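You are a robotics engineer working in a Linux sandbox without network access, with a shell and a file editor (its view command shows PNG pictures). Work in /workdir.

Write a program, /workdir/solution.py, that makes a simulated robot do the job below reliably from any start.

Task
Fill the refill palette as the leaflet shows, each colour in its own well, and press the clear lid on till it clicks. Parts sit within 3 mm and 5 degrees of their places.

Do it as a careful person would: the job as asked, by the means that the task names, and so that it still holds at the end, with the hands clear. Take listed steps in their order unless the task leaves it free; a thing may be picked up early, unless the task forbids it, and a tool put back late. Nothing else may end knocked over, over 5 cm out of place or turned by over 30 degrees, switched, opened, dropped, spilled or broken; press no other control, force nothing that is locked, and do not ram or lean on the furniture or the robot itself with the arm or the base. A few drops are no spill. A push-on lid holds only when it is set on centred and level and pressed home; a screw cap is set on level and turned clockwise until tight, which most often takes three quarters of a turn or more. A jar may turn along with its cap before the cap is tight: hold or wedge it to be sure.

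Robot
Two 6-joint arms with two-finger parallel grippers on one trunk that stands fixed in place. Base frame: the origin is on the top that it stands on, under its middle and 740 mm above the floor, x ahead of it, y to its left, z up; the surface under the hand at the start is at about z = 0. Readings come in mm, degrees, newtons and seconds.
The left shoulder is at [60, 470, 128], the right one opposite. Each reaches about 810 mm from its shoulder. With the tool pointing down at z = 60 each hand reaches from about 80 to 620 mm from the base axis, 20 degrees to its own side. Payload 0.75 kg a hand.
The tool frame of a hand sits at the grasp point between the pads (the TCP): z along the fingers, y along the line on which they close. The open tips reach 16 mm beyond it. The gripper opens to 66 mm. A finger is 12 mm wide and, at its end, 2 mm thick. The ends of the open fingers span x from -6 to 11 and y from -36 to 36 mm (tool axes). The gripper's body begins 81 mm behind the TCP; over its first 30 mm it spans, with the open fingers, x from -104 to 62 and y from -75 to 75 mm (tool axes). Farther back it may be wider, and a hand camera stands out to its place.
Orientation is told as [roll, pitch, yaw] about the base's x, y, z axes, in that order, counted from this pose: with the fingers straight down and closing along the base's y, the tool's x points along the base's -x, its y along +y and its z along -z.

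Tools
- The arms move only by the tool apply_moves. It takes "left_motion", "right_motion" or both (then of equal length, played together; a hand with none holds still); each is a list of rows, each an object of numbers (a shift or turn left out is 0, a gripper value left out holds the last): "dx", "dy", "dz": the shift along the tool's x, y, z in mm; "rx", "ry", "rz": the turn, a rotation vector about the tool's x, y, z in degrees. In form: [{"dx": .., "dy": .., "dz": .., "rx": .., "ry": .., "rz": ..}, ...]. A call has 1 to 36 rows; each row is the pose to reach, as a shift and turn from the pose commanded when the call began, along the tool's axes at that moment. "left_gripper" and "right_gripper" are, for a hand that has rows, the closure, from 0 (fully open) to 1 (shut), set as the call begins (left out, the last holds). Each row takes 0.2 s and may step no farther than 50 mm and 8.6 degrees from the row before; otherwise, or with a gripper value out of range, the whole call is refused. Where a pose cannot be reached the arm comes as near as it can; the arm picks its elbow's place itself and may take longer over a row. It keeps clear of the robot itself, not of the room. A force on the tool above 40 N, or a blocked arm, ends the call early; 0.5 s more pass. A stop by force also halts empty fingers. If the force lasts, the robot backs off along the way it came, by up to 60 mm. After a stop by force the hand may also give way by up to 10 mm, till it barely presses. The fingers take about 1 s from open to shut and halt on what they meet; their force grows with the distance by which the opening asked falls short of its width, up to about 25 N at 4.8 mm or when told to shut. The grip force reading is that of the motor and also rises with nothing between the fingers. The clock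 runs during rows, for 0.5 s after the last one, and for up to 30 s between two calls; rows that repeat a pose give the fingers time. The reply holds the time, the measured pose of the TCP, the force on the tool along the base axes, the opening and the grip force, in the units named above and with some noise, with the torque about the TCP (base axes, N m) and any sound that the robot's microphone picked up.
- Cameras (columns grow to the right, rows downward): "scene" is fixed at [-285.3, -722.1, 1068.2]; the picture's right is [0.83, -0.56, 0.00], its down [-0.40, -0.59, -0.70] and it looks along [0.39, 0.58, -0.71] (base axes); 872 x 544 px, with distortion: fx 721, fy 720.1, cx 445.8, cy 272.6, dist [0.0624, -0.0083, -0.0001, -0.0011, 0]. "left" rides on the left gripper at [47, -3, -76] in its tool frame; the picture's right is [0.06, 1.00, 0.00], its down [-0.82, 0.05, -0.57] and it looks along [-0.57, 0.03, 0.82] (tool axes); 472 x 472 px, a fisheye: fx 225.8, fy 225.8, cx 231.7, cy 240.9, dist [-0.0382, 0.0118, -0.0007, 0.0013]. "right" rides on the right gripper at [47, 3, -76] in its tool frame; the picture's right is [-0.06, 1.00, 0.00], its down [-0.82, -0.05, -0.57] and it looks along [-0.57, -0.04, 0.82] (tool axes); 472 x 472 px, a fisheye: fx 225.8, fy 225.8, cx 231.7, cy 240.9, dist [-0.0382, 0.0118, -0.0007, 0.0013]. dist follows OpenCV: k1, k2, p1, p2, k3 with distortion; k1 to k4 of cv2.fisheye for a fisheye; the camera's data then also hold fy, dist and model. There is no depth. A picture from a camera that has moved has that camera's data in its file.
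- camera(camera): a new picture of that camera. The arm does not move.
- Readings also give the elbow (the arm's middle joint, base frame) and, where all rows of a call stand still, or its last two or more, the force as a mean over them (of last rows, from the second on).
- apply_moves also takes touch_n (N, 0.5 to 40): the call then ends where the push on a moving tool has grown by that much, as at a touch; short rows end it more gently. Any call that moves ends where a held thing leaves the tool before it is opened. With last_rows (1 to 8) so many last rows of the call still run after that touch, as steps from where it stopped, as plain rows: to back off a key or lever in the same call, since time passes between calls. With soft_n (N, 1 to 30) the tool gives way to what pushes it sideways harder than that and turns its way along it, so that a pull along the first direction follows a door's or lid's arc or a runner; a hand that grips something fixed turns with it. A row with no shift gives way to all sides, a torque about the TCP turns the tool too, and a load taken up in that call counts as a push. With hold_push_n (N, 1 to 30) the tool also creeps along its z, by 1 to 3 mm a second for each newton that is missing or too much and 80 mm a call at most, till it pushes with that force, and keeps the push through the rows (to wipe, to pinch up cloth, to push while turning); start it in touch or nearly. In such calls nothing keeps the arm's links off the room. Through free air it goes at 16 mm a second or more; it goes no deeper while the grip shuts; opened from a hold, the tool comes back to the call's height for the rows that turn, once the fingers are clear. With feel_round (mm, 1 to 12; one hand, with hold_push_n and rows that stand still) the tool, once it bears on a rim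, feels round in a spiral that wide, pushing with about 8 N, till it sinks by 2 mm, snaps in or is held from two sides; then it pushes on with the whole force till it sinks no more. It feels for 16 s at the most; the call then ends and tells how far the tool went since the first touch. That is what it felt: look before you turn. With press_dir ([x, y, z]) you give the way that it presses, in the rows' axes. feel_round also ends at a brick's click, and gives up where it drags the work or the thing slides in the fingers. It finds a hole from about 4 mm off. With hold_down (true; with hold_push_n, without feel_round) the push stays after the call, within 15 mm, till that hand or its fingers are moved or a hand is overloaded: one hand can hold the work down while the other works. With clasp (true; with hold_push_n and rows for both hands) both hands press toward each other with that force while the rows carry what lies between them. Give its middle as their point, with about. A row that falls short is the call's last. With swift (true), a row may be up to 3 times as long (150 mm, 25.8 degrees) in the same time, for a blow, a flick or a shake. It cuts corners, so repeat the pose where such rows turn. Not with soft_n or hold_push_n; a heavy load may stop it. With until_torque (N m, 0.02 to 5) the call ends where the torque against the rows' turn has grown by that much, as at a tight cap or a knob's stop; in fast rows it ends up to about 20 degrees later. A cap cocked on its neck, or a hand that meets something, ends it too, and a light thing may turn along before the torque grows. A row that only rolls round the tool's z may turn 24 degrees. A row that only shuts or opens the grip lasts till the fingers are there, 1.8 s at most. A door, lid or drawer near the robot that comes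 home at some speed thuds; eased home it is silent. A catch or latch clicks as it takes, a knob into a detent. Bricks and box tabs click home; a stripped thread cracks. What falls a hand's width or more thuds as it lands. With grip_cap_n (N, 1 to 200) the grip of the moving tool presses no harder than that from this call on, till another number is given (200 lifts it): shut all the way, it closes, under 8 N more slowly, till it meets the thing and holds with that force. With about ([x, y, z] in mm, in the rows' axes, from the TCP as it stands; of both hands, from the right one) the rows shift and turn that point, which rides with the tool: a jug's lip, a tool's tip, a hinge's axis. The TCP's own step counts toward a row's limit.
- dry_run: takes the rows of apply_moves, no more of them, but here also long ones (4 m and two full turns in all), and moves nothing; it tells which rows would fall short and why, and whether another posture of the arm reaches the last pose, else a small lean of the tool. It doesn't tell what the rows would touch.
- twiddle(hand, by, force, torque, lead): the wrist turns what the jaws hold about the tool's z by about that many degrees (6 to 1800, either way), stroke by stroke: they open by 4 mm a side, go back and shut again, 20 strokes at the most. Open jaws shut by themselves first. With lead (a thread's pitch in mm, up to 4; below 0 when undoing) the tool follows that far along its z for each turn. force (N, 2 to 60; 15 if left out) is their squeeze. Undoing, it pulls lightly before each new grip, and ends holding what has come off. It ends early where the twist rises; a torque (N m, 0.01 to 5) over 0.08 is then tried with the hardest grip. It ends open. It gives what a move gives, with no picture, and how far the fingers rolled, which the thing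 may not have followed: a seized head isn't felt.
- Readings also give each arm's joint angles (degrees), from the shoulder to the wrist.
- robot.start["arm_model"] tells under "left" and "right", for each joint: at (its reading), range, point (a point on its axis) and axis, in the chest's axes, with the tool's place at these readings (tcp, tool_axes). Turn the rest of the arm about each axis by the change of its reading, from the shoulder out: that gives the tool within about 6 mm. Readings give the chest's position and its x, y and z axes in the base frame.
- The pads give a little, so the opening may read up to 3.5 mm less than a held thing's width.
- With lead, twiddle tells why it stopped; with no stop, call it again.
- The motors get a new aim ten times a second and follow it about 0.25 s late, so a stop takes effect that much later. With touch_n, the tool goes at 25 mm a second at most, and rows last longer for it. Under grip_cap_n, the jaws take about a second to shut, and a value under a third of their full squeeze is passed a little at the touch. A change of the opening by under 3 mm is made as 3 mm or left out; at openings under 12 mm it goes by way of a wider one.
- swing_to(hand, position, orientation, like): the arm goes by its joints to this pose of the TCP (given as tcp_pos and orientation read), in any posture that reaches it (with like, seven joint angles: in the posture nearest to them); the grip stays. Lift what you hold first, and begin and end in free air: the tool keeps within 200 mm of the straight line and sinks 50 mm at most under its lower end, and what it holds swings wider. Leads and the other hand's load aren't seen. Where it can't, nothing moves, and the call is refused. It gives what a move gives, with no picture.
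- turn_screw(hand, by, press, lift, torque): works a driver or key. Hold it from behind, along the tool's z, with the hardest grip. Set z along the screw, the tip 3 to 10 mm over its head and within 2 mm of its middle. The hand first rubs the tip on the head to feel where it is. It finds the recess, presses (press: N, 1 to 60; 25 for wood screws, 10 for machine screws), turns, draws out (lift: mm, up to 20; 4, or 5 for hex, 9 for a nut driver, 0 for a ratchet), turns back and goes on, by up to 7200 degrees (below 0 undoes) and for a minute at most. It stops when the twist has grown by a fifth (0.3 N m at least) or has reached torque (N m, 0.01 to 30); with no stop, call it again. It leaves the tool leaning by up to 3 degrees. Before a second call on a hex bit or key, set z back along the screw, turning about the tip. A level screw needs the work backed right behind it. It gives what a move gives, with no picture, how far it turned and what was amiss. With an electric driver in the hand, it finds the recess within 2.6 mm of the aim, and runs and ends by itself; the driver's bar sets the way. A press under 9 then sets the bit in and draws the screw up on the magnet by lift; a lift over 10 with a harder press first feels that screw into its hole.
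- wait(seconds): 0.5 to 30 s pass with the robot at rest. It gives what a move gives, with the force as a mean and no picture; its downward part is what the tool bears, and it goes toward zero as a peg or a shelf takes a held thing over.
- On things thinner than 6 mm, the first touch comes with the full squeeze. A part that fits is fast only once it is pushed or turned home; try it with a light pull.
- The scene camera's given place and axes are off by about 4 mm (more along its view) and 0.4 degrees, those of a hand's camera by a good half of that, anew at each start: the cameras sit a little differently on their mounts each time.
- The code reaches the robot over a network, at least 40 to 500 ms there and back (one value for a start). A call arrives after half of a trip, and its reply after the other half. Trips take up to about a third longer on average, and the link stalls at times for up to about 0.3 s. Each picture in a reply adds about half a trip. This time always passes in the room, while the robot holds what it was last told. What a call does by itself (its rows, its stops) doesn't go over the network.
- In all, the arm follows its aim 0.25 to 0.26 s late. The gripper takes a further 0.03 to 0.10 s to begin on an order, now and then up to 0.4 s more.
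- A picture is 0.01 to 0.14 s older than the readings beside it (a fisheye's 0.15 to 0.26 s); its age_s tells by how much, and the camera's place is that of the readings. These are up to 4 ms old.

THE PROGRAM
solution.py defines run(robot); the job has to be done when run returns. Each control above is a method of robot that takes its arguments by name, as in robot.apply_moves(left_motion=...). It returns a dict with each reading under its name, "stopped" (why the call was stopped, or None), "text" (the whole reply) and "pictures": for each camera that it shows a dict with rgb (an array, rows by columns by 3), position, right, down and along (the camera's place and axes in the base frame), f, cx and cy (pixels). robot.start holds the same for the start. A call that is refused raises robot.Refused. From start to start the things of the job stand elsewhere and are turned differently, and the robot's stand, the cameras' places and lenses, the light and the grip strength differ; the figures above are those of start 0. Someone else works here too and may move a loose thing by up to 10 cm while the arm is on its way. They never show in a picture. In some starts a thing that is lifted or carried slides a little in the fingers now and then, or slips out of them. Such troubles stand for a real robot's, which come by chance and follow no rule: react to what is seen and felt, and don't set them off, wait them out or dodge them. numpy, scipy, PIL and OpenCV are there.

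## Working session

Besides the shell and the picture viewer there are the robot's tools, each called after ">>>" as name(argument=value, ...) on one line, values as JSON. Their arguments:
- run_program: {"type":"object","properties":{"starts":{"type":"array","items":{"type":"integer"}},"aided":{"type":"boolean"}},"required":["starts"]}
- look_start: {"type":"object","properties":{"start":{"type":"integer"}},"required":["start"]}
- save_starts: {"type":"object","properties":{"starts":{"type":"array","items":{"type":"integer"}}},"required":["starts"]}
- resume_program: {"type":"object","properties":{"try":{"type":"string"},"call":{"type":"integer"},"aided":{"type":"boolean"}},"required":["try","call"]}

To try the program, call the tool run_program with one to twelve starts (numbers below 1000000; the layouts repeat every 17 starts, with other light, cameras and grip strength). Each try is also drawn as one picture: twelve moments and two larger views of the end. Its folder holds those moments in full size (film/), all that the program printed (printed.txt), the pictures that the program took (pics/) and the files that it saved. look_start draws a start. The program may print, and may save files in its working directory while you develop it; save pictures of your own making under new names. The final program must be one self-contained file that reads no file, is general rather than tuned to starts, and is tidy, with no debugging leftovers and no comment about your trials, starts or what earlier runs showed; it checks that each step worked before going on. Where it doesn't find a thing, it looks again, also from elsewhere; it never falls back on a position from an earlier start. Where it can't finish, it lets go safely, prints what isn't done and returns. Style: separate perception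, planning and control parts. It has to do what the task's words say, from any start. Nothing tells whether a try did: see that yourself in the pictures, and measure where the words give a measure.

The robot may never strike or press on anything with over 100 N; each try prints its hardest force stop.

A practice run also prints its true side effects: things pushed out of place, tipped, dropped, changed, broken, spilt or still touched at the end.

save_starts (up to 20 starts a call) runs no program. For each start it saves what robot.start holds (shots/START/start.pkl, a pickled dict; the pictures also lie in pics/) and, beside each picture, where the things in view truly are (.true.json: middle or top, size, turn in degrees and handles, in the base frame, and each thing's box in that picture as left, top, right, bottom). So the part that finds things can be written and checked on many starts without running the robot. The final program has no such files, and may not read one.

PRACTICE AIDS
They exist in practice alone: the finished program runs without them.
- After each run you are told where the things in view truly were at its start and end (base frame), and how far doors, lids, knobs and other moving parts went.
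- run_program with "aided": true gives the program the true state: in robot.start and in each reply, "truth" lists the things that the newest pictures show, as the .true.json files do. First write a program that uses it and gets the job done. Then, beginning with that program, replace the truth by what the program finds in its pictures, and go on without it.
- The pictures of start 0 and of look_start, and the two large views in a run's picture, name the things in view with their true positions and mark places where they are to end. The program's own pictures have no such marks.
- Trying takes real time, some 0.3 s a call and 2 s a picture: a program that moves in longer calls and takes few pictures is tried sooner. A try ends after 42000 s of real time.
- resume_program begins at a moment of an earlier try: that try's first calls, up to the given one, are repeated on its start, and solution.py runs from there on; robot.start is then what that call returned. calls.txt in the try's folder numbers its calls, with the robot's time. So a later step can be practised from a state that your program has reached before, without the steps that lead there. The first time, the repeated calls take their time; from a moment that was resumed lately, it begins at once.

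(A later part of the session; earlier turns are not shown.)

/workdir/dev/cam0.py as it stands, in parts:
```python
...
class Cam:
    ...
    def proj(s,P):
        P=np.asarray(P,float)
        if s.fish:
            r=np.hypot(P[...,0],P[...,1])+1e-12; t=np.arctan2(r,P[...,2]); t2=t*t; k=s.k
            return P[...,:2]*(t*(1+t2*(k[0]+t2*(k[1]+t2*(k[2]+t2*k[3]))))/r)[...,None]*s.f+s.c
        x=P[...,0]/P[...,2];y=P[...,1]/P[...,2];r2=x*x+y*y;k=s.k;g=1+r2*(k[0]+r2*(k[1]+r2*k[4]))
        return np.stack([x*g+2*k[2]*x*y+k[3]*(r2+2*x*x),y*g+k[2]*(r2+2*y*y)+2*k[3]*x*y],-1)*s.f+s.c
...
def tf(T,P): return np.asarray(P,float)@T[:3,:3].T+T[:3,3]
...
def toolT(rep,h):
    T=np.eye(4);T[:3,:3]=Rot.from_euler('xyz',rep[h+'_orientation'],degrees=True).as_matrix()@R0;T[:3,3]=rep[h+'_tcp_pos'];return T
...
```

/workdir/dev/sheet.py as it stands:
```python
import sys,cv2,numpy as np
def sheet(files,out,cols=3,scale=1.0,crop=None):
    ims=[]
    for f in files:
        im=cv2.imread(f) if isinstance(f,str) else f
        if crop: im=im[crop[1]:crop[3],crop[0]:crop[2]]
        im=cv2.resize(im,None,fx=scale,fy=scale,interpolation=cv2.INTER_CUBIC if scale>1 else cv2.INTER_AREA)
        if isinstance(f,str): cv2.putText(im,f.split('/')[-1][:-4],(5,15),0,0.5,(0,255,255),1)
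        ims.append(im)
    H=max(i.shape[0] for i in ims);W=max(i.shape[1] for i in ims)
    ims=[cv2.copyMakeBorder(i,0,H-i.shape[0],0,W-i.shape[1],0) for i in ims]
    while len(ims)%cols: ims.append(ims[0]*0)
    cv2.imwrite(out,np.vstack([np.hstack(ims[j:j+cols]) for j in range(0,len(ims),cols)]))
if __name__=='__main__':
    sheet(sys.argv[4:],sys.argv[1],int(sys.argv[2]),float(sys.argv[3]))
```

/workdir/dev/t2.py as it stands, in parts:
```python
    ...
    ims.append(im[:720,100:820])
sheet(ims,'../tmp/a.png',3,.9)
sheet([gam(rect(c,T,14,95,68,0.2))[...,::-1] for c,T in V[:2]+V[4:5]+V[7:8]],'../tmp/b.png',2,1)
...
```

View /workdir/tmp/a.png

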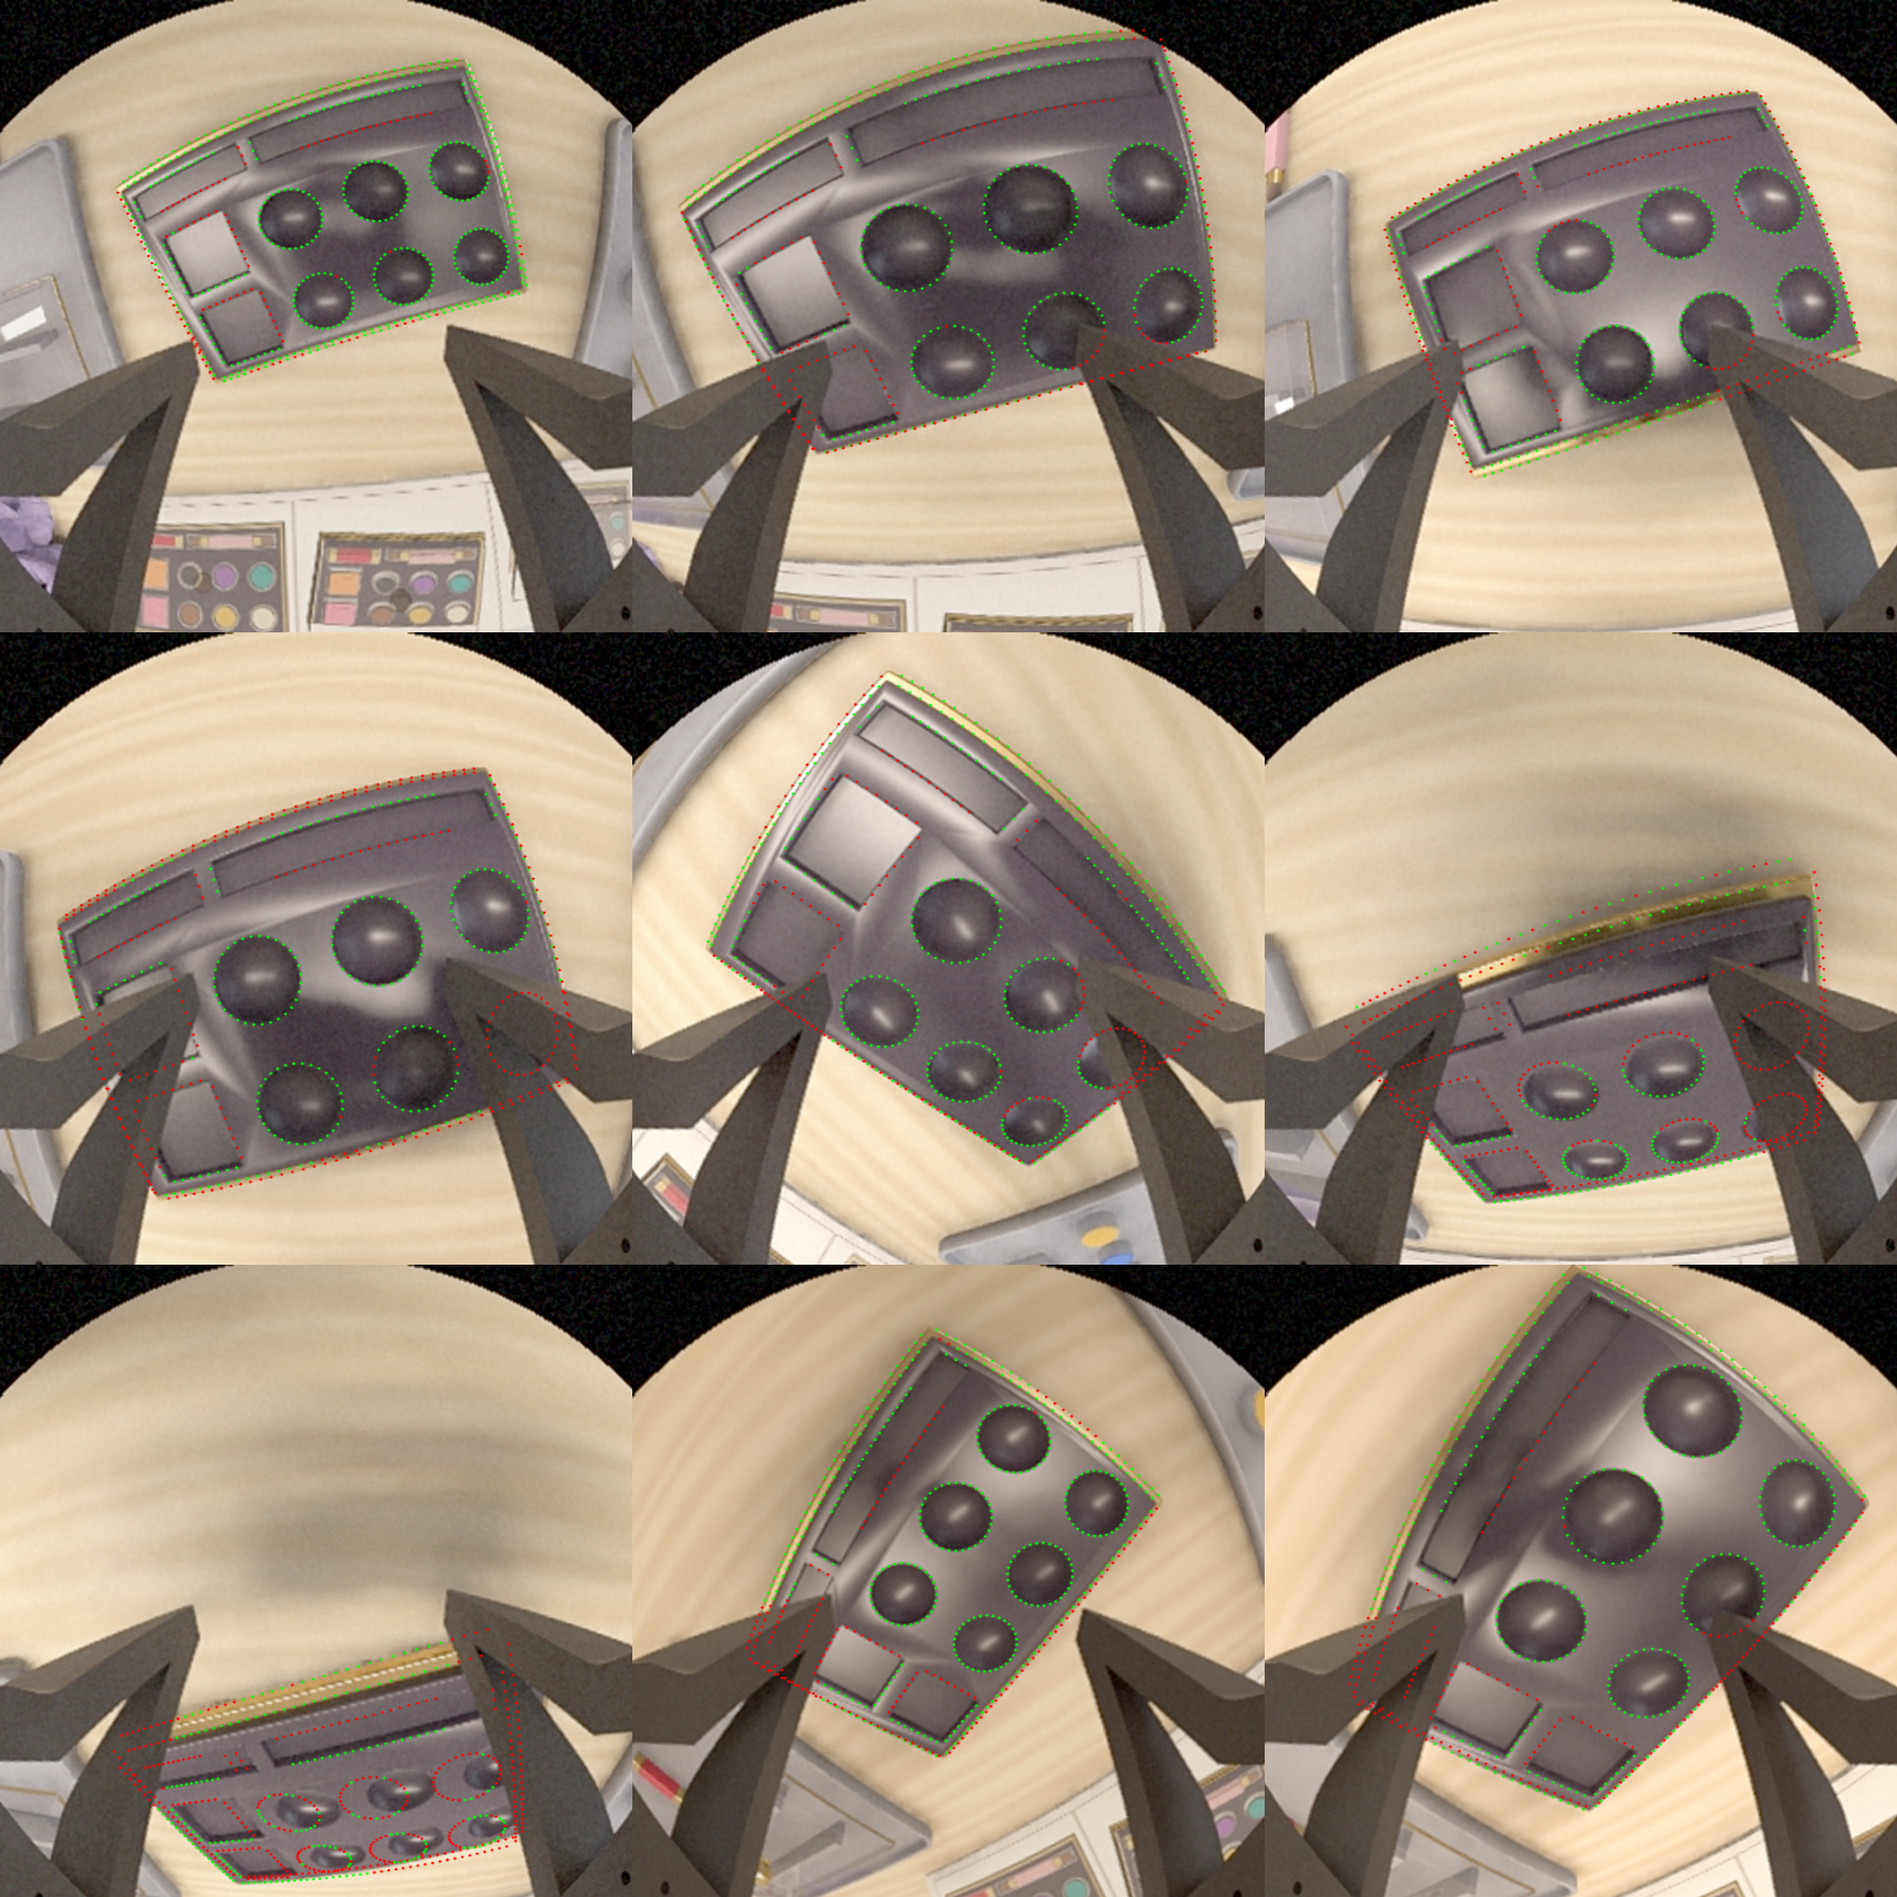

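```bash
cd /workdir/dev; cat > base1.py <<'EOF'
import numpy as np, pickle, time
from scipy.spatial.transform import Rotation as Rot
R0=np.diag([-1.,1,-1])
LOG=[]
def pose(p,o):
    T=np.eye(4);T[:3,:3]=Rot.from_euler('xyz',o,degrees=True).as_matrix()@R0;T[:3,3]=p;return T
def vec(T): return np.r_[T[:3,3],Rot.from_matrix(T[:3,:3]).as_rotvec(degrees=True)]
def se3(v):
    T=np.eye(4);T[:3,:3]=Rot.from_rotvec(v[3:],degrees=True).as_matrix();T[:3,3]=v[:3];return T
inv=np.linalg.inv
class Bot:
    def __init__(s,robot):
        s.r=robot; s.last=robot.start; s.cmd={}; s.rec('start',{},robot.start)
        s.cmd={h:s.pose(h) for h in ('left','right')}
    def rec(s,name,kw,rep):
        rep=dict(rep); rep['cmd']={h:T.copy() for h,T in s.cmd.items()}
        LOG.append((name,kw,rep))
    def call(s,name,**kw):
        rep=getattr(s.r,name)(**kw); s.rec(name,kw,rep)
        if 'left_tcp_pos' in rep: s.last=rep
        if rep['stopped']: print('STOP',rep['stopped'])
        return rep
    def pose(s,h): return pose(s.last[h+'_tcp_pos'],s.last[h+'_orientation'])
    def swing(s,h,p,o):
        s.cmd[h]=pose(p,o)
        return s.call('swing_to',hand=h,position=[float(x) for x in p],orientation=[float(x) for x in o])
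    def path(s,h,Ts,grip=None,**kw):
        I=inv(s.cmd[h]); rows=[dict(zip(('dx','dy','dz','rx','ry','rz'),map(float,vec(I@T)))) for T in Ts]
        s.cmd[h]=Ts[-1].copy()
        if grip is not None: kw[h+'_gripper']=grip
        return s.call('apply_moves',**{h+'_motion':rows},**kw)
    def to(s,h,T,step=30,hold=0,**kw):
        v=vec(inv(s.cmd[h])@T); n=int(max(1,np.ceil(np.linalg.norm(v[:3])/step),np.ceil(np.linalg.norm(v[3:])/8)))
        return s.path(h,[s.cmd[h]@se3(v*(i+1)/n) for i in range(n)]+[T]*hold,**kw)
    def by(s,h,d,**kw):
        T=s.cmd[h].copy();T[:3,3]+=d;return s.to(h,T,**kw)
    def pic(s,h): return s.call('camera',camera=h)
    def wait(s,t=0.5): return s.call('wait',seconds=t)
    def save(s):
        pickle.dump(LOG,open('log.pkl','wb'))
def truth(rep,name):
    for t in rep['truth']:
        if name in t['name']: return t
EOF
cat base1.py > ../solution.py; cat >> ../solution.py <<'EOF'
def run(robot):
    b=Bot(robot)
    try:
        pal=np.array(truth(robot.start,'refill palette')['centre'])
        b.swing('right',[200,-150,150],[0,0,90]); b.swing('left',[150,200,150],[0,0,-90])
        for h in ('left','right'):
            b.swing(h,[110,200 if h=='left' else -200,120],[0,0,-90 if h=='left' else 90])
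            for g in (0,0.25,0.45,0.6,0.8,1):
                b.by(h,[0,0,0],hold=5,grip=g); b.pic(h)
            b.by(h,[0,0,0],hold=5,grip=0.5)
        b.swing('right',[250,-350,200],[0,0,0])
        h='left'
        b.swing(h,[pal[0],pal[1]+20,100],[0,0,-45])
        b.to(h,pose([pal[0],pal[1],50],[0,0,-45])); b.pic(h); b.pic(h); b.wait(); b.pic(h); b.wait(1); b.pic(h); b.wait(3); b.pic(h)
        for ax in range(3):
            for s,n in ((1,8),(-1,16),(1,8)):
                for i in range(n):
                    b.by(h,np.eye(3)[ax]*s*(1 if ax<2 else 2),hold=1)
                    if i%4==3: b.wait(); b.pic(h)
        rng=np.random.default_rng(0)
        c=b.cmd[h].copy()
        for i in range(40):
            b.to(h,c@se3(rng.normal(size=6)*[5,5,5,1.5,1.5,2])); b.wait(); 
            if i%4==0: b.pic(h)
    finally:
        b.save()
EOF
```

```text
(no output)
```

>>> run_program(starts=[1], aided=true)

```text
start 1: the program ran to its end; ended at 243 s after 275 calls; force stops 0; side effects: none; picture: runs/004_start1/film.png
truly, at the start (base frame, mm): refill palette middle [252.0, 33.0, 7.0], turned -76.0 degrees; cream eyeshadow refill middle [66.0, 191.0, 6.0], turned 16.0 degrees; gold eyeshadow refill middle [283.0, 217.0, 10.0], turned -94.0 degrees; brown eyeshadow refill middle [293.0, 361.0, 10.0], turned -94.0 degrees; teal eyeshadow refill middle [83.0, 315.0, 6.0], turned -10.0 degrees; purple eyeshadow refill middle [239.0, 364.0, 10.0], turned -94.0 degrees; black eyeshadow refill middle [289.0, 313.0, 10.0], turned -94.0 degrees; pink blusher refill middle [344.0, 245.0, 10.0], turned -90.0 degrees; orange blusher refill middle [349.0, 325.0, 10.0], turned -99.0 degrees; double-ended brush middle [121.0, -162.0,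 6.0], turned 6.0 degrees; mini lip gloss middle [208.0, -226.0, 10.0], turned -3.0 degrees; clear palette lid middle [310.0, -210.0, 28.0], turned -90.0 degrees; palette leaflet middle [520.0, 62.0, 133.0], turned -88.0 degrees; lid tray middle [280.0, -210.0, 13.0], turned -90.0 degrees; green eyeshadow refill middle [236.0, 317.0, 10.0], turned -94.0 degrees; refill tray middle [290.0, 289.0, 7.0], turned -94.0 degrees
truly, at the end (base frame, mm): refill palette middle [252.0, 33.0, 7.0], turned -76.0 degrees; cream eyeshadow refill middle [66.0, 191.0, 6.0], turned 16.0 degrees; teal eyeshadow refill middle [83.0, 315.0, 6.0], turned -10.0 degrees; purple eyeshadow refill middle [239.0, 364.0, 10.0], turned -94.0 degrees; pink blusher refill middle [344.0, 245.0, 10.0], turned -90.0 degrees; orange blusher refill middle [349.0, 325.0, 10.0], turned -99.0 degrees; double-ended brush middle [121.0, -162.0, 6.0], turned 6.0 degrees; mini lip gloss middle [208.0, -226.0, 10.0], turned -3.0 degrees; clear palette lid middle [310.0, -210.0, 28.0], turned -90.0 degrees; lid tray middle [280.0, -210.0, 13.0], turned -90.0 degrees; refill tray middle [290.0, 289.0, 7.0], turned -94.0 degrees; palette leaflet middle [520.0, 62.0, 133.0], turned -88.0 degrees; blue plug middle [350.0, -536.0, 5.0], turned -90.0 degrees; green eyeshadow refill middle [236.0, 317.0, 10.0], turned -94.0 degrees; blue lead middle [246.0, -570.0, 2.0]; purple pyjama top middle [528.0, -353.0, 44.0], its own corners (two of the hem, then the upper outer ends) [[622.0, -345.0, 4.0], [518.0, -371.0, 2.0], [609.0, -224.0, 12.0], [597.0, -412.0, 1.0]], the middle of its top edge [418.0, -321.0, 4.0], 12% lying open
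```

```bash
cd /workdir; ls runs runs/004_start1; cat runs/004_start1/printed.txt | head; python3 dev/sheet.py tmp/a.png 4 1 $(ls runs/004_start1/pics/*.png | grep -v scene | grep -v 000_ | head -12)
```

```text
runs:
002_start1
003_start1
004_start1

runs/004_start1:
calls.txt
film
film.png
log.pkl
pics
printed.txt
solution.py
```

View /workdir/tmp/a.png

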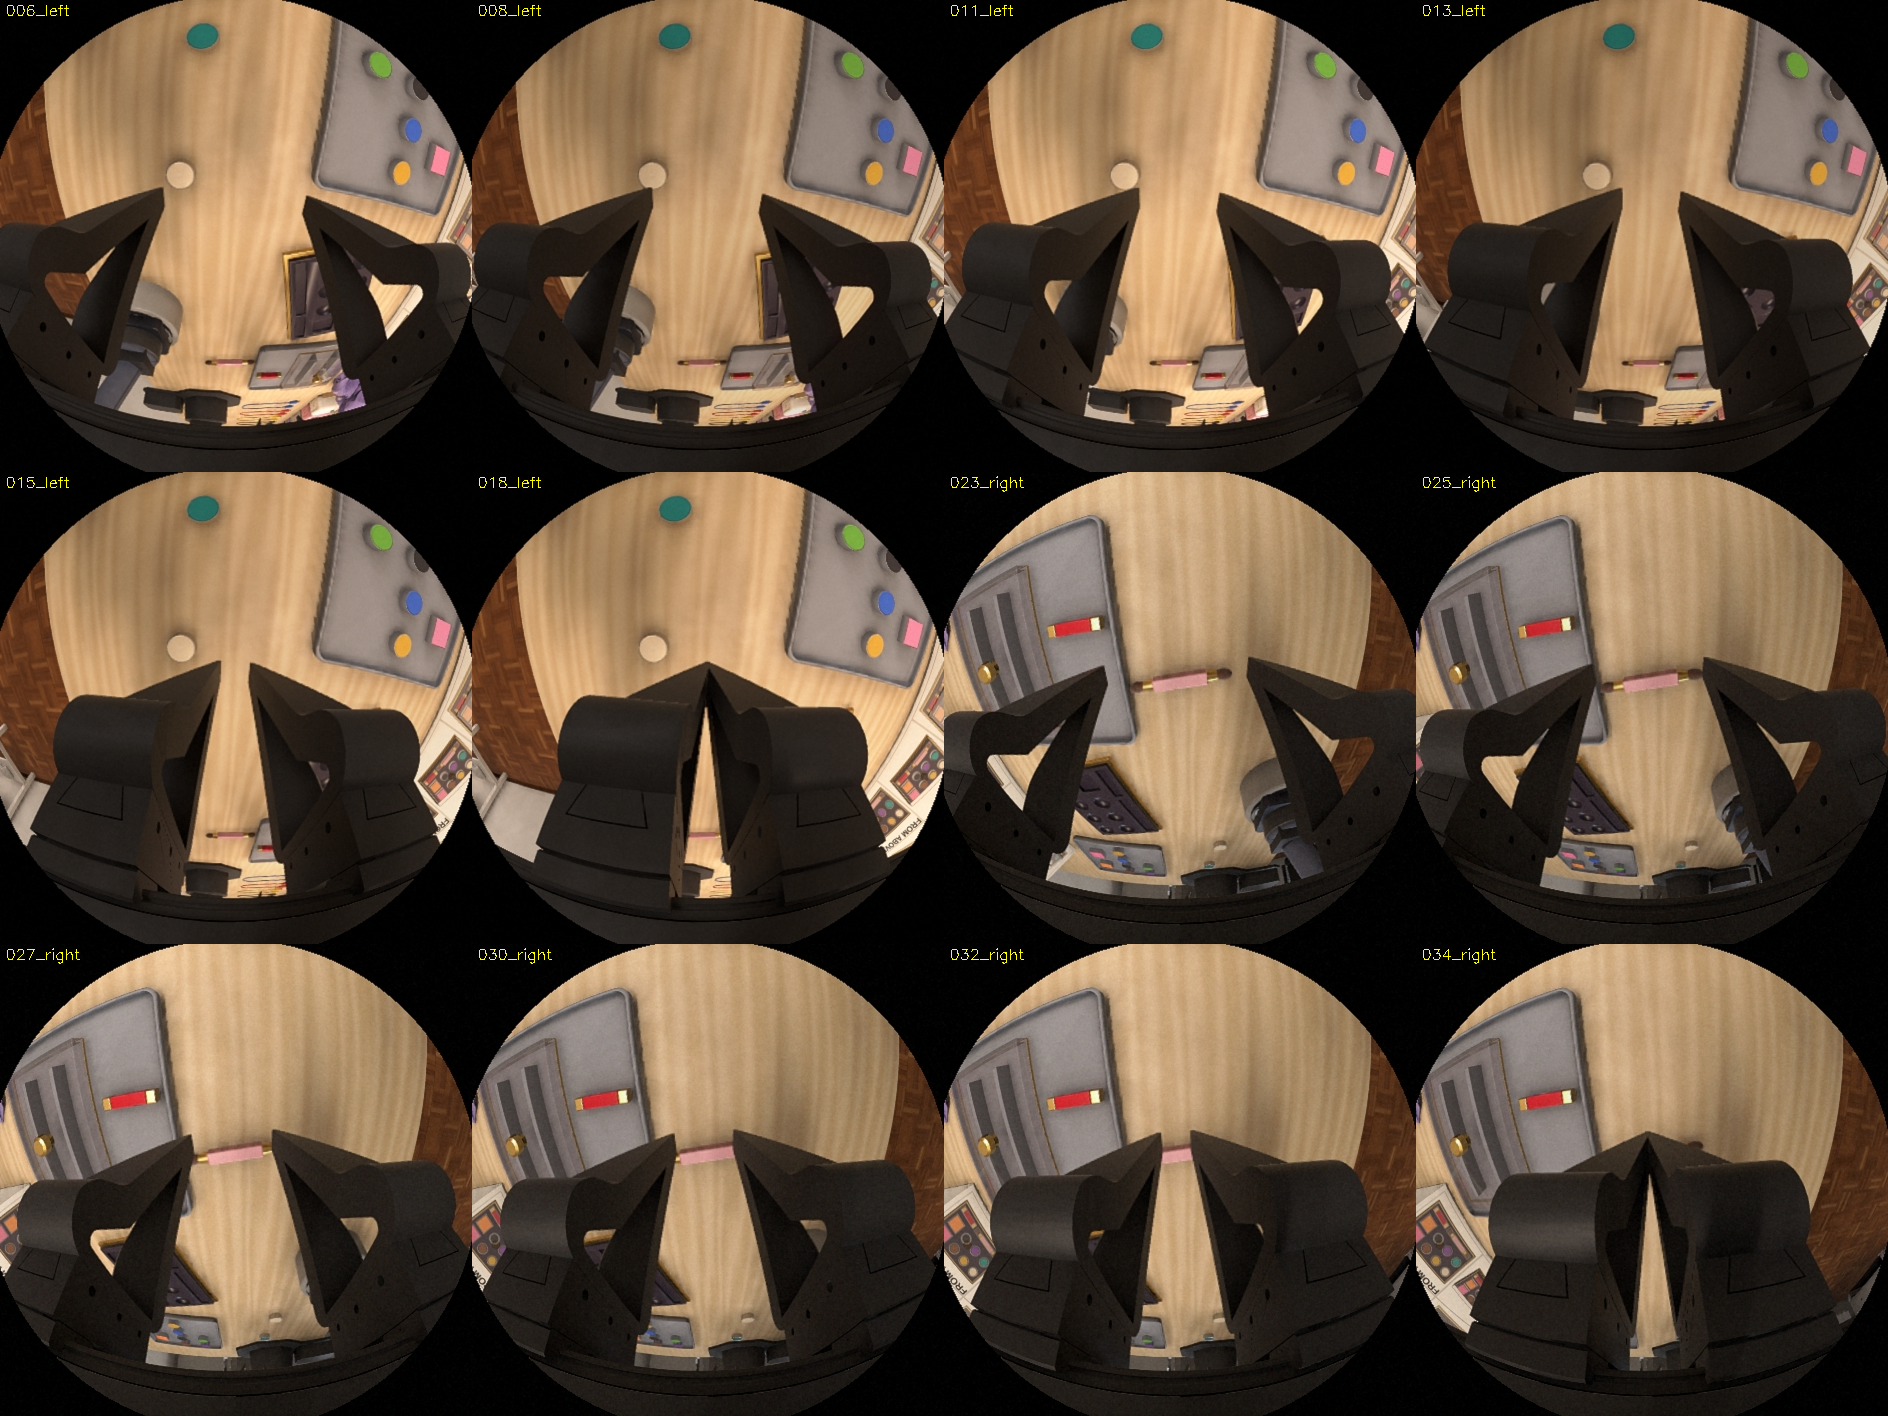

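```bash
cd /workdir/dev; cat > kin0.py <<'EOF'
from cam0 import *
class Kin:
    def __init__(s,start,h):
        m=start['arm_model'][h]; idx=[0,1,3,4,5,6]
        s.q0=np.array(m['at'])[idx]; s.ax=np.array(m['axis'])[idx]; s.ax/=np.linalg.norm(s.ax,axis=1,keepdims=True); s.pt=np.array(m['point'])[idx]
        s.C=np.eye(4); s.C[:3,:3]=np.array(start['chest axes']).T; s.C[:3,3]=start['chest position']
        s.M=np.eye(4); u,_,v=np.linalg.svd(np.array(m['tool_axes']).T); s.M[:3,:3]=u@v; s.M[:3,3]=m['tcp']; s.idx=idx
    def fk(s,q,jac=False):
        T=s.C.copy(); A=[];P=[]
        for a,p,d in zip(s.ax,s.pt,q-s.q0):
            A.append(T[:3,:3]@a);P.append(tf(T,p))
            E=np.eye(4);E[:3,:3]=cv2.Rodrigues(a*np.radians(d))[0];E[:3,3]=p-E[:3,:3]@p;T=T@E
        T=T@s.M
        if jac:
            A=np.array(A);return T,np.vstack([np.radians(np.cross(A,T[:3,3]-np.array(P))).T,A.T])
        return T
    def ik(s,T,q):
        q=np.array(q,float)
        for _ in range(20):
            F,J=s.fk(q,True);e=np.r_[T[:3,3]-F[:3,3],Rot.from_matrix(T[:3,:3]@F[:3,:3].T).as_rotvec(degrees=True)]
            d=np.linalg.solve(J,e);q+=d
            if np.abs(d).max()<1e-4:break
        return q
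EOF
cat > t3.py <<'EOF'
from kin0 import *
np.set_printoptions(precision=2,suppress=True,linewidth=200)
import matplotlib; matplotlib.use('Agg'); import matplotlib.pyplot as plt
L=pickle.load(open('../runs/004_start1/log.pkl','rb'))
h='left';K=Kin(L[0][2],h)
D=[]
for i,(n,kw,r) in enumerate(L):
    if n=='camera': continue
    qr=np.array(r[h+'_joint angles'])[K.idx];T=toolT(r,h)
    q=K.ik(T,qr);qc=K.ik(r['cmd'][h],qr)
    if i<5 or 30<i<46: print(i,n,r['time_s'],'q-qr',q-qr,'q-qc',q-qc,'p-pc',T[:3,3]-r['cmd'][h][:3,3],r[h+'_force'], r[h+'_opening'])
    if i>33: D.append(np.r_[i,q,qc,T[:3,3],r['cmd'][h][:3,3],r[h+'_force']])
print([r['left_opening'] for n,kw,r in L[:20] if n!='camera'])
D=np.array(D)
f,a=plt.subplots(9,1,figsize=(18,18))
for j in range(6): a[j].plot(D[:,0],D[:,1+j],'.-',D[:,0],D[:,7+j],'.-');a[j].grid()
for j in range(3): a[6+j].plot(D[:,0],D[:,13+j],'.-',D[:,0],D[:,16+j],'.-');a[6+j].grid()
plt.tight_layout();plt.savefig('../tmp/a.png',dpi=90)
EOF
python3 t3.py
```

```text
Traceback (most recent call last):
  File "/workdir/dev/t3.py", line 3, in <module>
    import matplotlib; matplotlib.use('Agg'); import matplotlib.pyplot as plt
    ^^^^^^^^^^^^^^^^^
ModuleNotFoundError: No module named 'matplotlib'
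```

```bash
cd /workdir/dev; cat > plot.py <<'EOF'
import numpy as np, cv2
COL=[(200,60,0),(0,120,255),(0,160,0),(0,0,200),(160,0,160),(120,120,0)]
def panel(series,title='',W=1500,H=170,line=True):
    im=np.full((H,W,3),255,np.uint8)
    xs=np.concatenate([s[0] for s in series]);ys=np.concatenate([s[1] for s in series])
    x0,x1,y0,y1=np.nanmin(xs),np.nanmax(xs),np.nanmin(ys),np.nanmax(ys);y1+=1e-9;x1+=1e-9
    X=lambda x:60+(x-x0)/(x1-x0)*(W-70);Y=lambda y:H-15-(y-y0)/(y1-y0)*(H-25)
    for y in np.linspace(y0,y1,5):
        cv2.line(im,(60,int(Y(y))),(W,int(Y(y))),(220,220,220));cv2.putText(im,'%.2f'%y,(0,int(Y(y))+4),0,.4,(0,0,0))
    for x in np.linspace(x0,x1,9): cv2.putText(im,'%.1f'%x,(int(X(x))-15,H-2),0,.35,(0,0,0))
    for (x,y),c in zip(series,COL):
        p=np.stack([X(np.array(x)),Y(np.array(y))],1);p=p[np.isfinite(p).all(1)].astype(np.int32)
        if line: cv2.polylines(im,[p],False,c,1,cv2.LINE_AA)
        for q in p: cv2.circle(im,tuple(int(v) for v in q),2,c,-1)
    cv2.putText(im,title,(70,12),0,.45,(0,0,0));return im
def save(panels,f,cols=1):
    while len(panels)%cols: panels.append(panels[0]*0+255)
    cv2.imwrite(f,np.vstack([np.hstack(panels[i:i+cols]) for i in range(0,len(panels),cols)]))
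EOF
sed -i '/matplotlib/d; /^f,a=plt/,$d' t3.py; cat >> t3.py <<'EOF'
import plot
plot.save([plot.panel([(D[:,0],D[:,1+j]),(D[:,0],D[:,7+j])],'J%d'%(j+1)) for j in range(6)]+[plot.panel([(D[:,0],D[:,13+j]),(D[:,0],D[:,16+j])],'xyz'[j]) for j in range(3)],'../tmp/a.png')
EOF
python3 t3.py
```

```text
Traceback (most recent call last):
  File "/workdir/dev/t3.py", line 9, in <module>
    q=K.ik(T,qr);qc=K.ik(r['cmd'][h],qr)
                         ~~~~~~~~^^^
KeyError: 'left'
```

View /workdir/tmp/a.png

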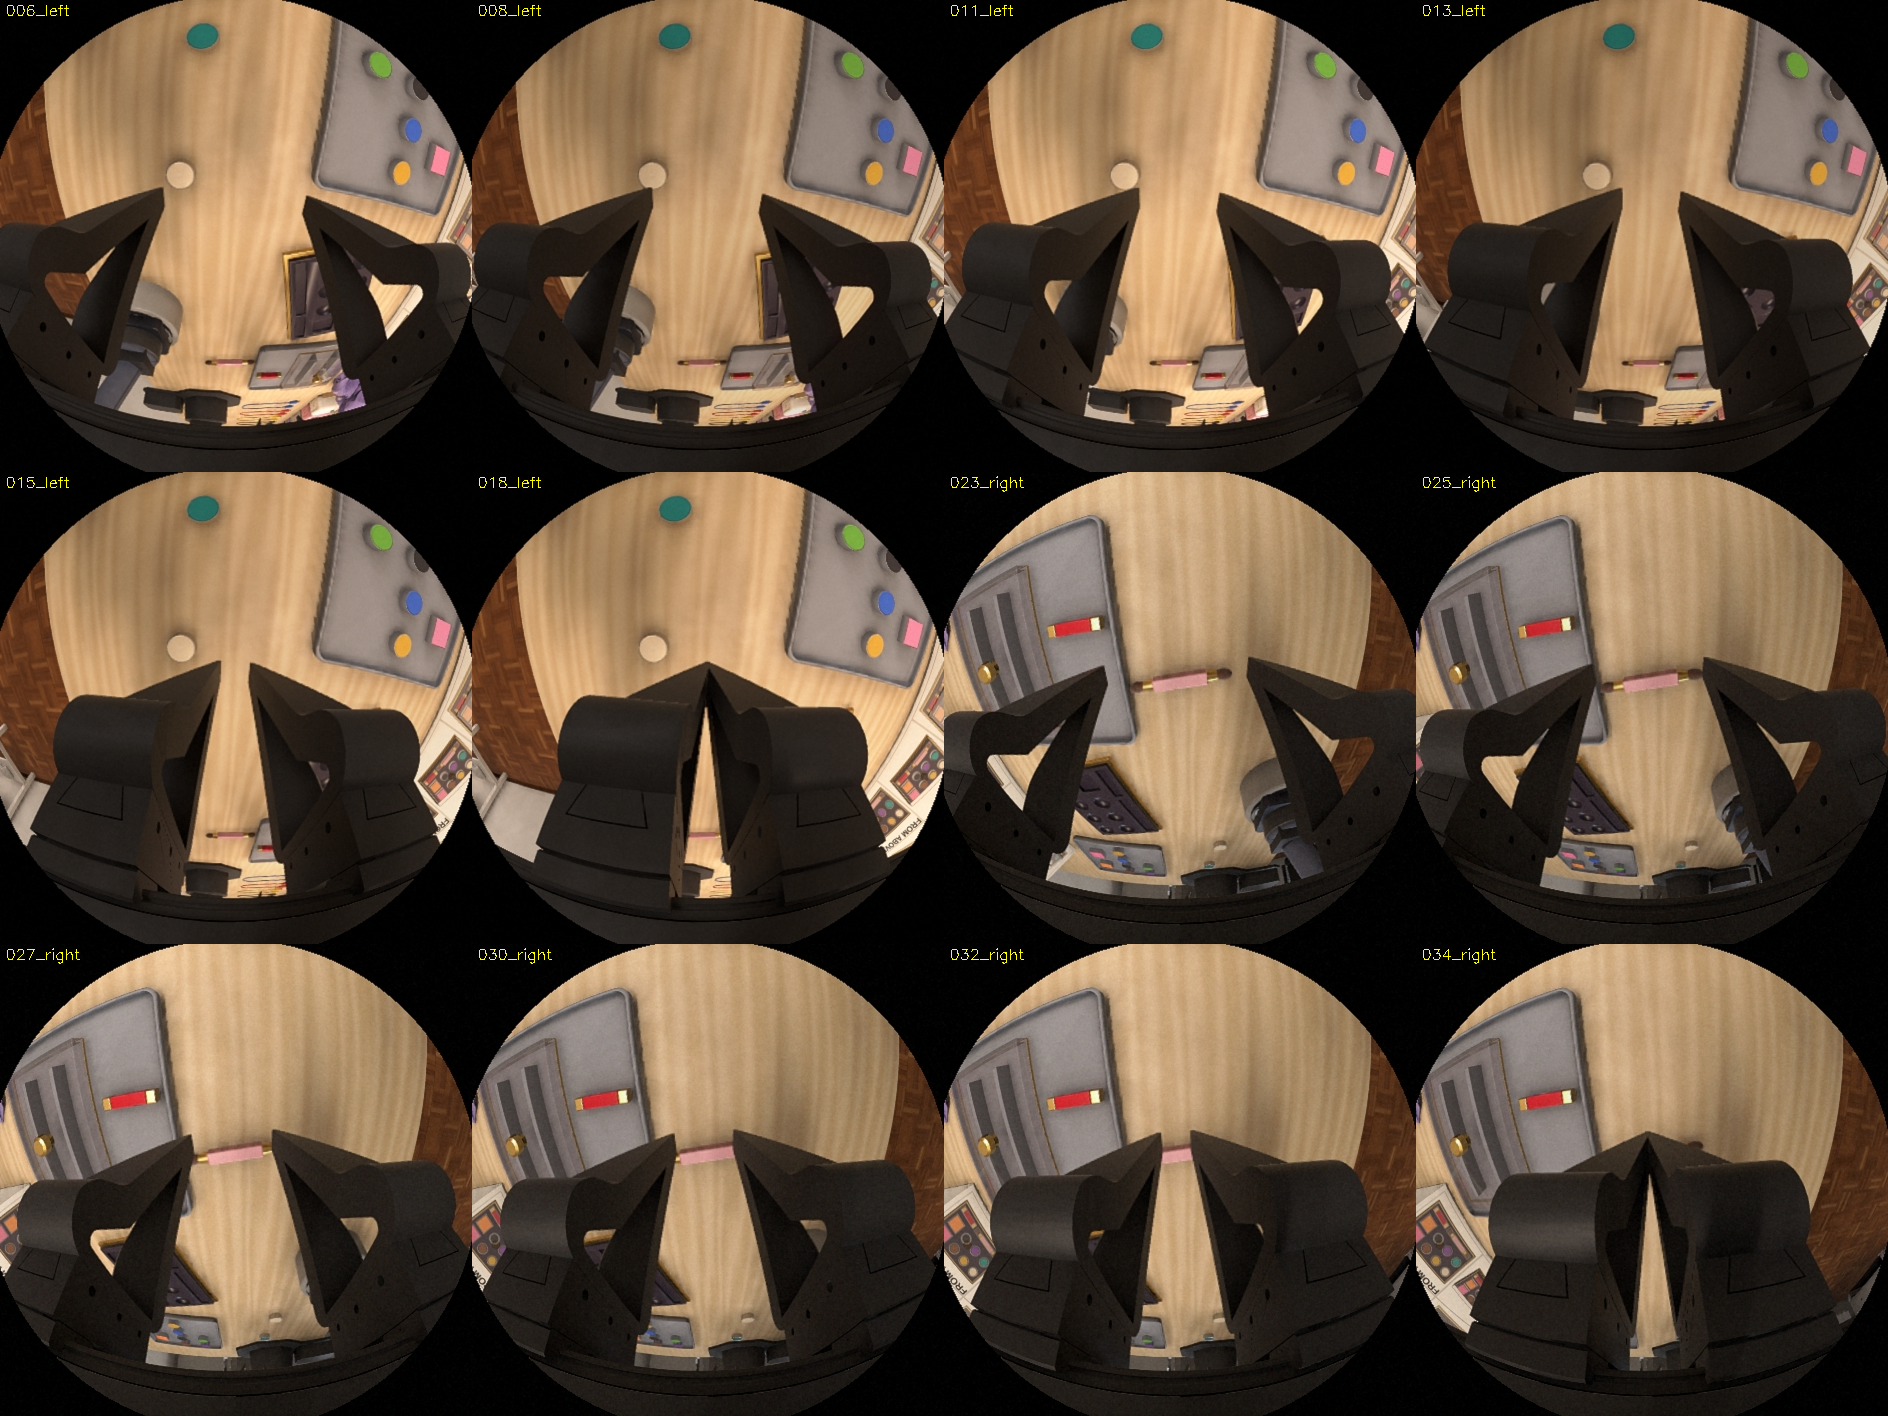

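```bash
cd /workdir/dev; sed -i "s/if n=='camera': continue/if n in ('camera','start'): continue/" t3.py; python3 t3.py
```

```text
1 swing_to 2.3 q-qr [-0.09 -0.02 -0.1   0.03  0.1  -0.05] q-qc [-0.05 -0.    0.02  0.08 -0.14 -0.04] p-pc [ 0.4 -0.1 -0.1] [1.6, -0.6, 1.0] 66.0
2 swing_to 4.2 q-qr [-0.02 -0.04 -0.   -0.05  0.11 -0.06] q-qc [-0.26  0.19  0.01 -0.03  0.21  0.15] p-pc [ 1.1  1.1 -1. ] [0.0, -0.6, 1.8] 66.0
3 swing_to 5.1 q-qr [-0.07  0.03  0.07  0.01 -0.03 -0.13] q-qc [-0.35  0.18 -0.01  0.02  0.24 -0.36] p-pc [ 1.4  1.1 -0.8] [-0.4, -1.6, 0.9] 66.0
4 apply_moves 6.9 q-qr [-0.02 -0.04 -0.02  0.02  0.03 -0.07] q-qc [-0.29  0.2   0.11  0.02  0.1  -0.3 ] p-pc [ 1.1  1.2 -1.5] [0.4, -1.0, 0.9] 66.0
31 swing_to 37.1 q-qr [-0.05 -0.06 -0.07  0.06  0.11 -0.12] q-qc [-0.13  0.29  0.25  0.07  0.18 -0.35] p-pc [ 0.   2.1 -2.6] [-0.4, 1.1, -0.2] 33.0
32 swing_to 38.7 q-qr [ 0.04  0.02 -0.08 -0.06  0.06 -0.02] q-qc [-0.01  0.12  1.06  0.02 -0.24 -0.52] p-pc [-1.9  4.1 -6.3] [-2.0, 4.0, -0.1] 33.0
33 apply_moves 39.7 q-qr [-0.02 -0.01 -0.14 -0.02  0.07 -0.11] q-qc [ 0.02  0.31  0.89  0.06  0.07 -0.1 ] p-pc [-2.6  4.9 -6.8] [-0.8, 4.3, -0.6] 33.0
36 wait 40.9 q-qr [ 0.02 -0.01 -0.01  0.01  0.05  0.07] q-qc [ 0.07  0.31  0.92 -0.01 -0.15  0.07] p-pc [-2.5  4.3 -7. ] [-2.1, 3.2, 1.0] 33.0
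38 wait 42.6 q-qr [ 0.02  0.03 -0.08  0.01  0.08  0.07] q-qc [ 0.07  0.35  0.85 -0.01 -0.12  0.07] p-pc [-2.4  4.1 -7. ] [-1.1, 3.0, 0.3] 33.0
40 wait 46.3 q-qr [ 0.03  0.04 -0.14  0.01  0.13  0.07] q-qc [ 0.07  0.46  0.69 -0.01 -0.07  0.07] p-pc [-2.2  3.6 -7.1] [-1.4, 2.6, 0.2] 33.0
42 apply_moves 47.4 q-qr [ 0.05 -0.01 -0.07 -0.03  0.01  0.11] q-qc [ 0.2   0.34  0.89 -0.05 -0.24  0.22] p-pc [-3.2  3.5 -7.1] [-1.1, 1.5, 1.6] 33.0
43 apply_moves 48.3 q-qr [ 0.02  0.05 -0.14  0.01  0.12  0.07] q-qc [ 0.29  0.43  0.84 -0.01 -0.19  0.29] p-pc [-4.   3.2 -7.6] [-1.7, 4.6, -0.4] 33.0
44 apply_moves 49.3 q-qr [-0.04 -0.03  0.04 -0.03 -0.08  0.02] q-qc [ 0.23  0.27  1.15 -0.05 -0.44  0.35] p-pc [-3.7  4.  -7.8] [-1.1, 3.5, 1.4] 33.0
45 apply_moves 50.3 q-qr [-0.06 -0.06  0.01  0.03  0.05 -0.02] q-qc [ 0.22  0.26  0.86  0.01 -0.26  0.32] p-pc [-3.4  3.  -6.3] [-2.0, 4.1, 0.6] 33.0
[66.0, 66.0, 66.0, 66.0, 66.0, 49.9, 35.9, 26.0, 13.0, 0.0, 33.0, 33.0, 33.0]
```

View /workdir/tmp/a.png

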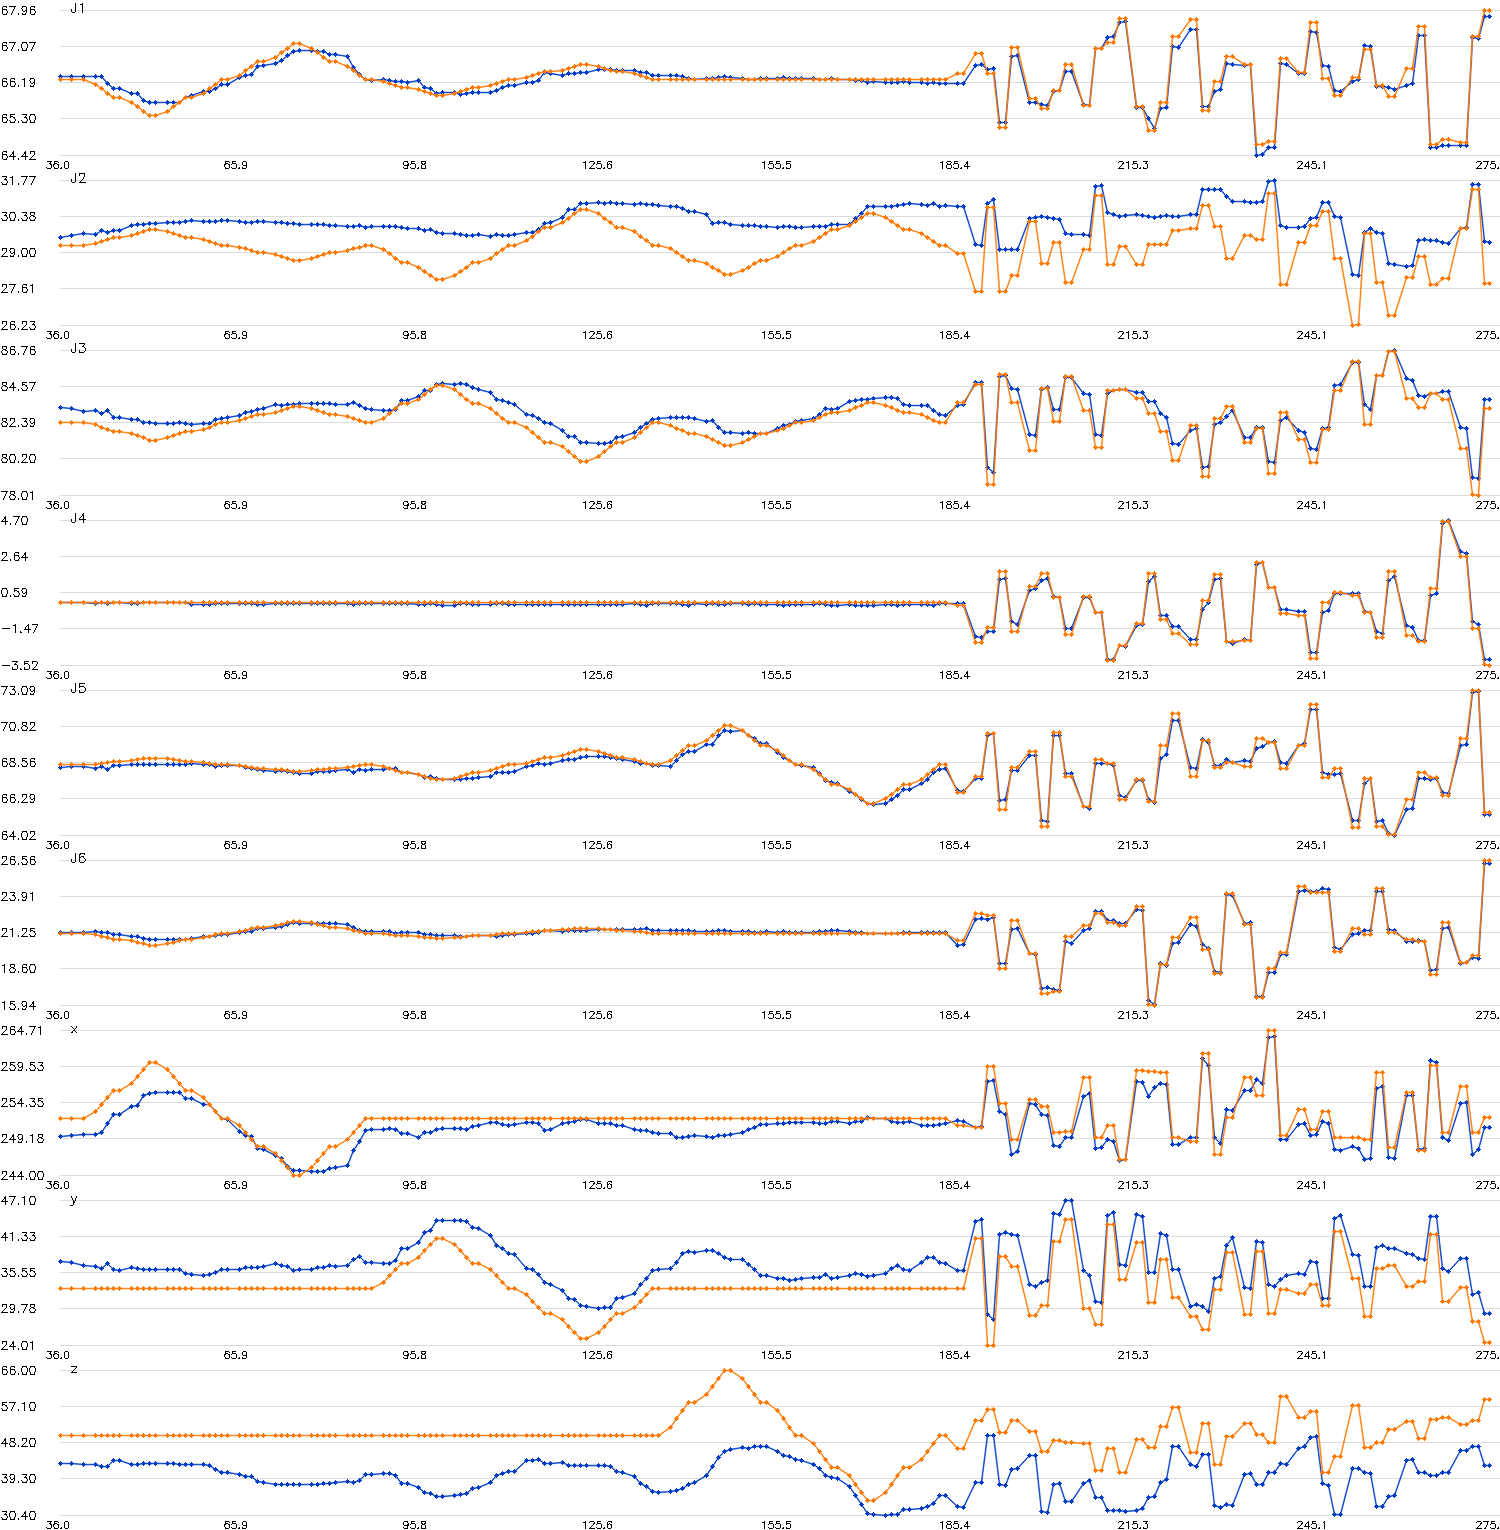

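```bash
cd /workdir/dev; cat > t4.py <<'EOF'
from kin0 import *
from sheet import sheet
np.set_printoptions(precision=2,suppress=True,linewidth=200)
L=pickle.load(open('../runs/004_start1/log.pkl','rb'))
ims=[]
for i,(n,kw,r) in enumerate(L[:30]):
    if n=='camera':
        h=kw['camera'];c=Cam(r['pictures'][h]);o=last[h+'_opening']
        if o in (66,26) or abs(o-26)<1:
            im=cv2.resize(gam(c.rgb,.45)[170:330,120:350,::-1],None,fx=4,fy=4,interpolation=cv2.INTER_CUBIC);ims.append(im)
            T=inv(toolT(last,h))@c.T
            for s in (-1,1):
                for x in (-6,0,6):
                    for z in (16,6,-4):
                        u=(c.proj(tf(inv(T),[x,s*o/2,z]))-[120,170]+.5)*4
                        cv2.circle(im,(int(u[0]),int(u[1])),2,(0,0,255) if z==16 else (0,255,0),-1)
    else: last=r
sheet(ims,'../tmp/a.png',2,1)
EOF
python3 t4.py
```

```text
(no output)
```

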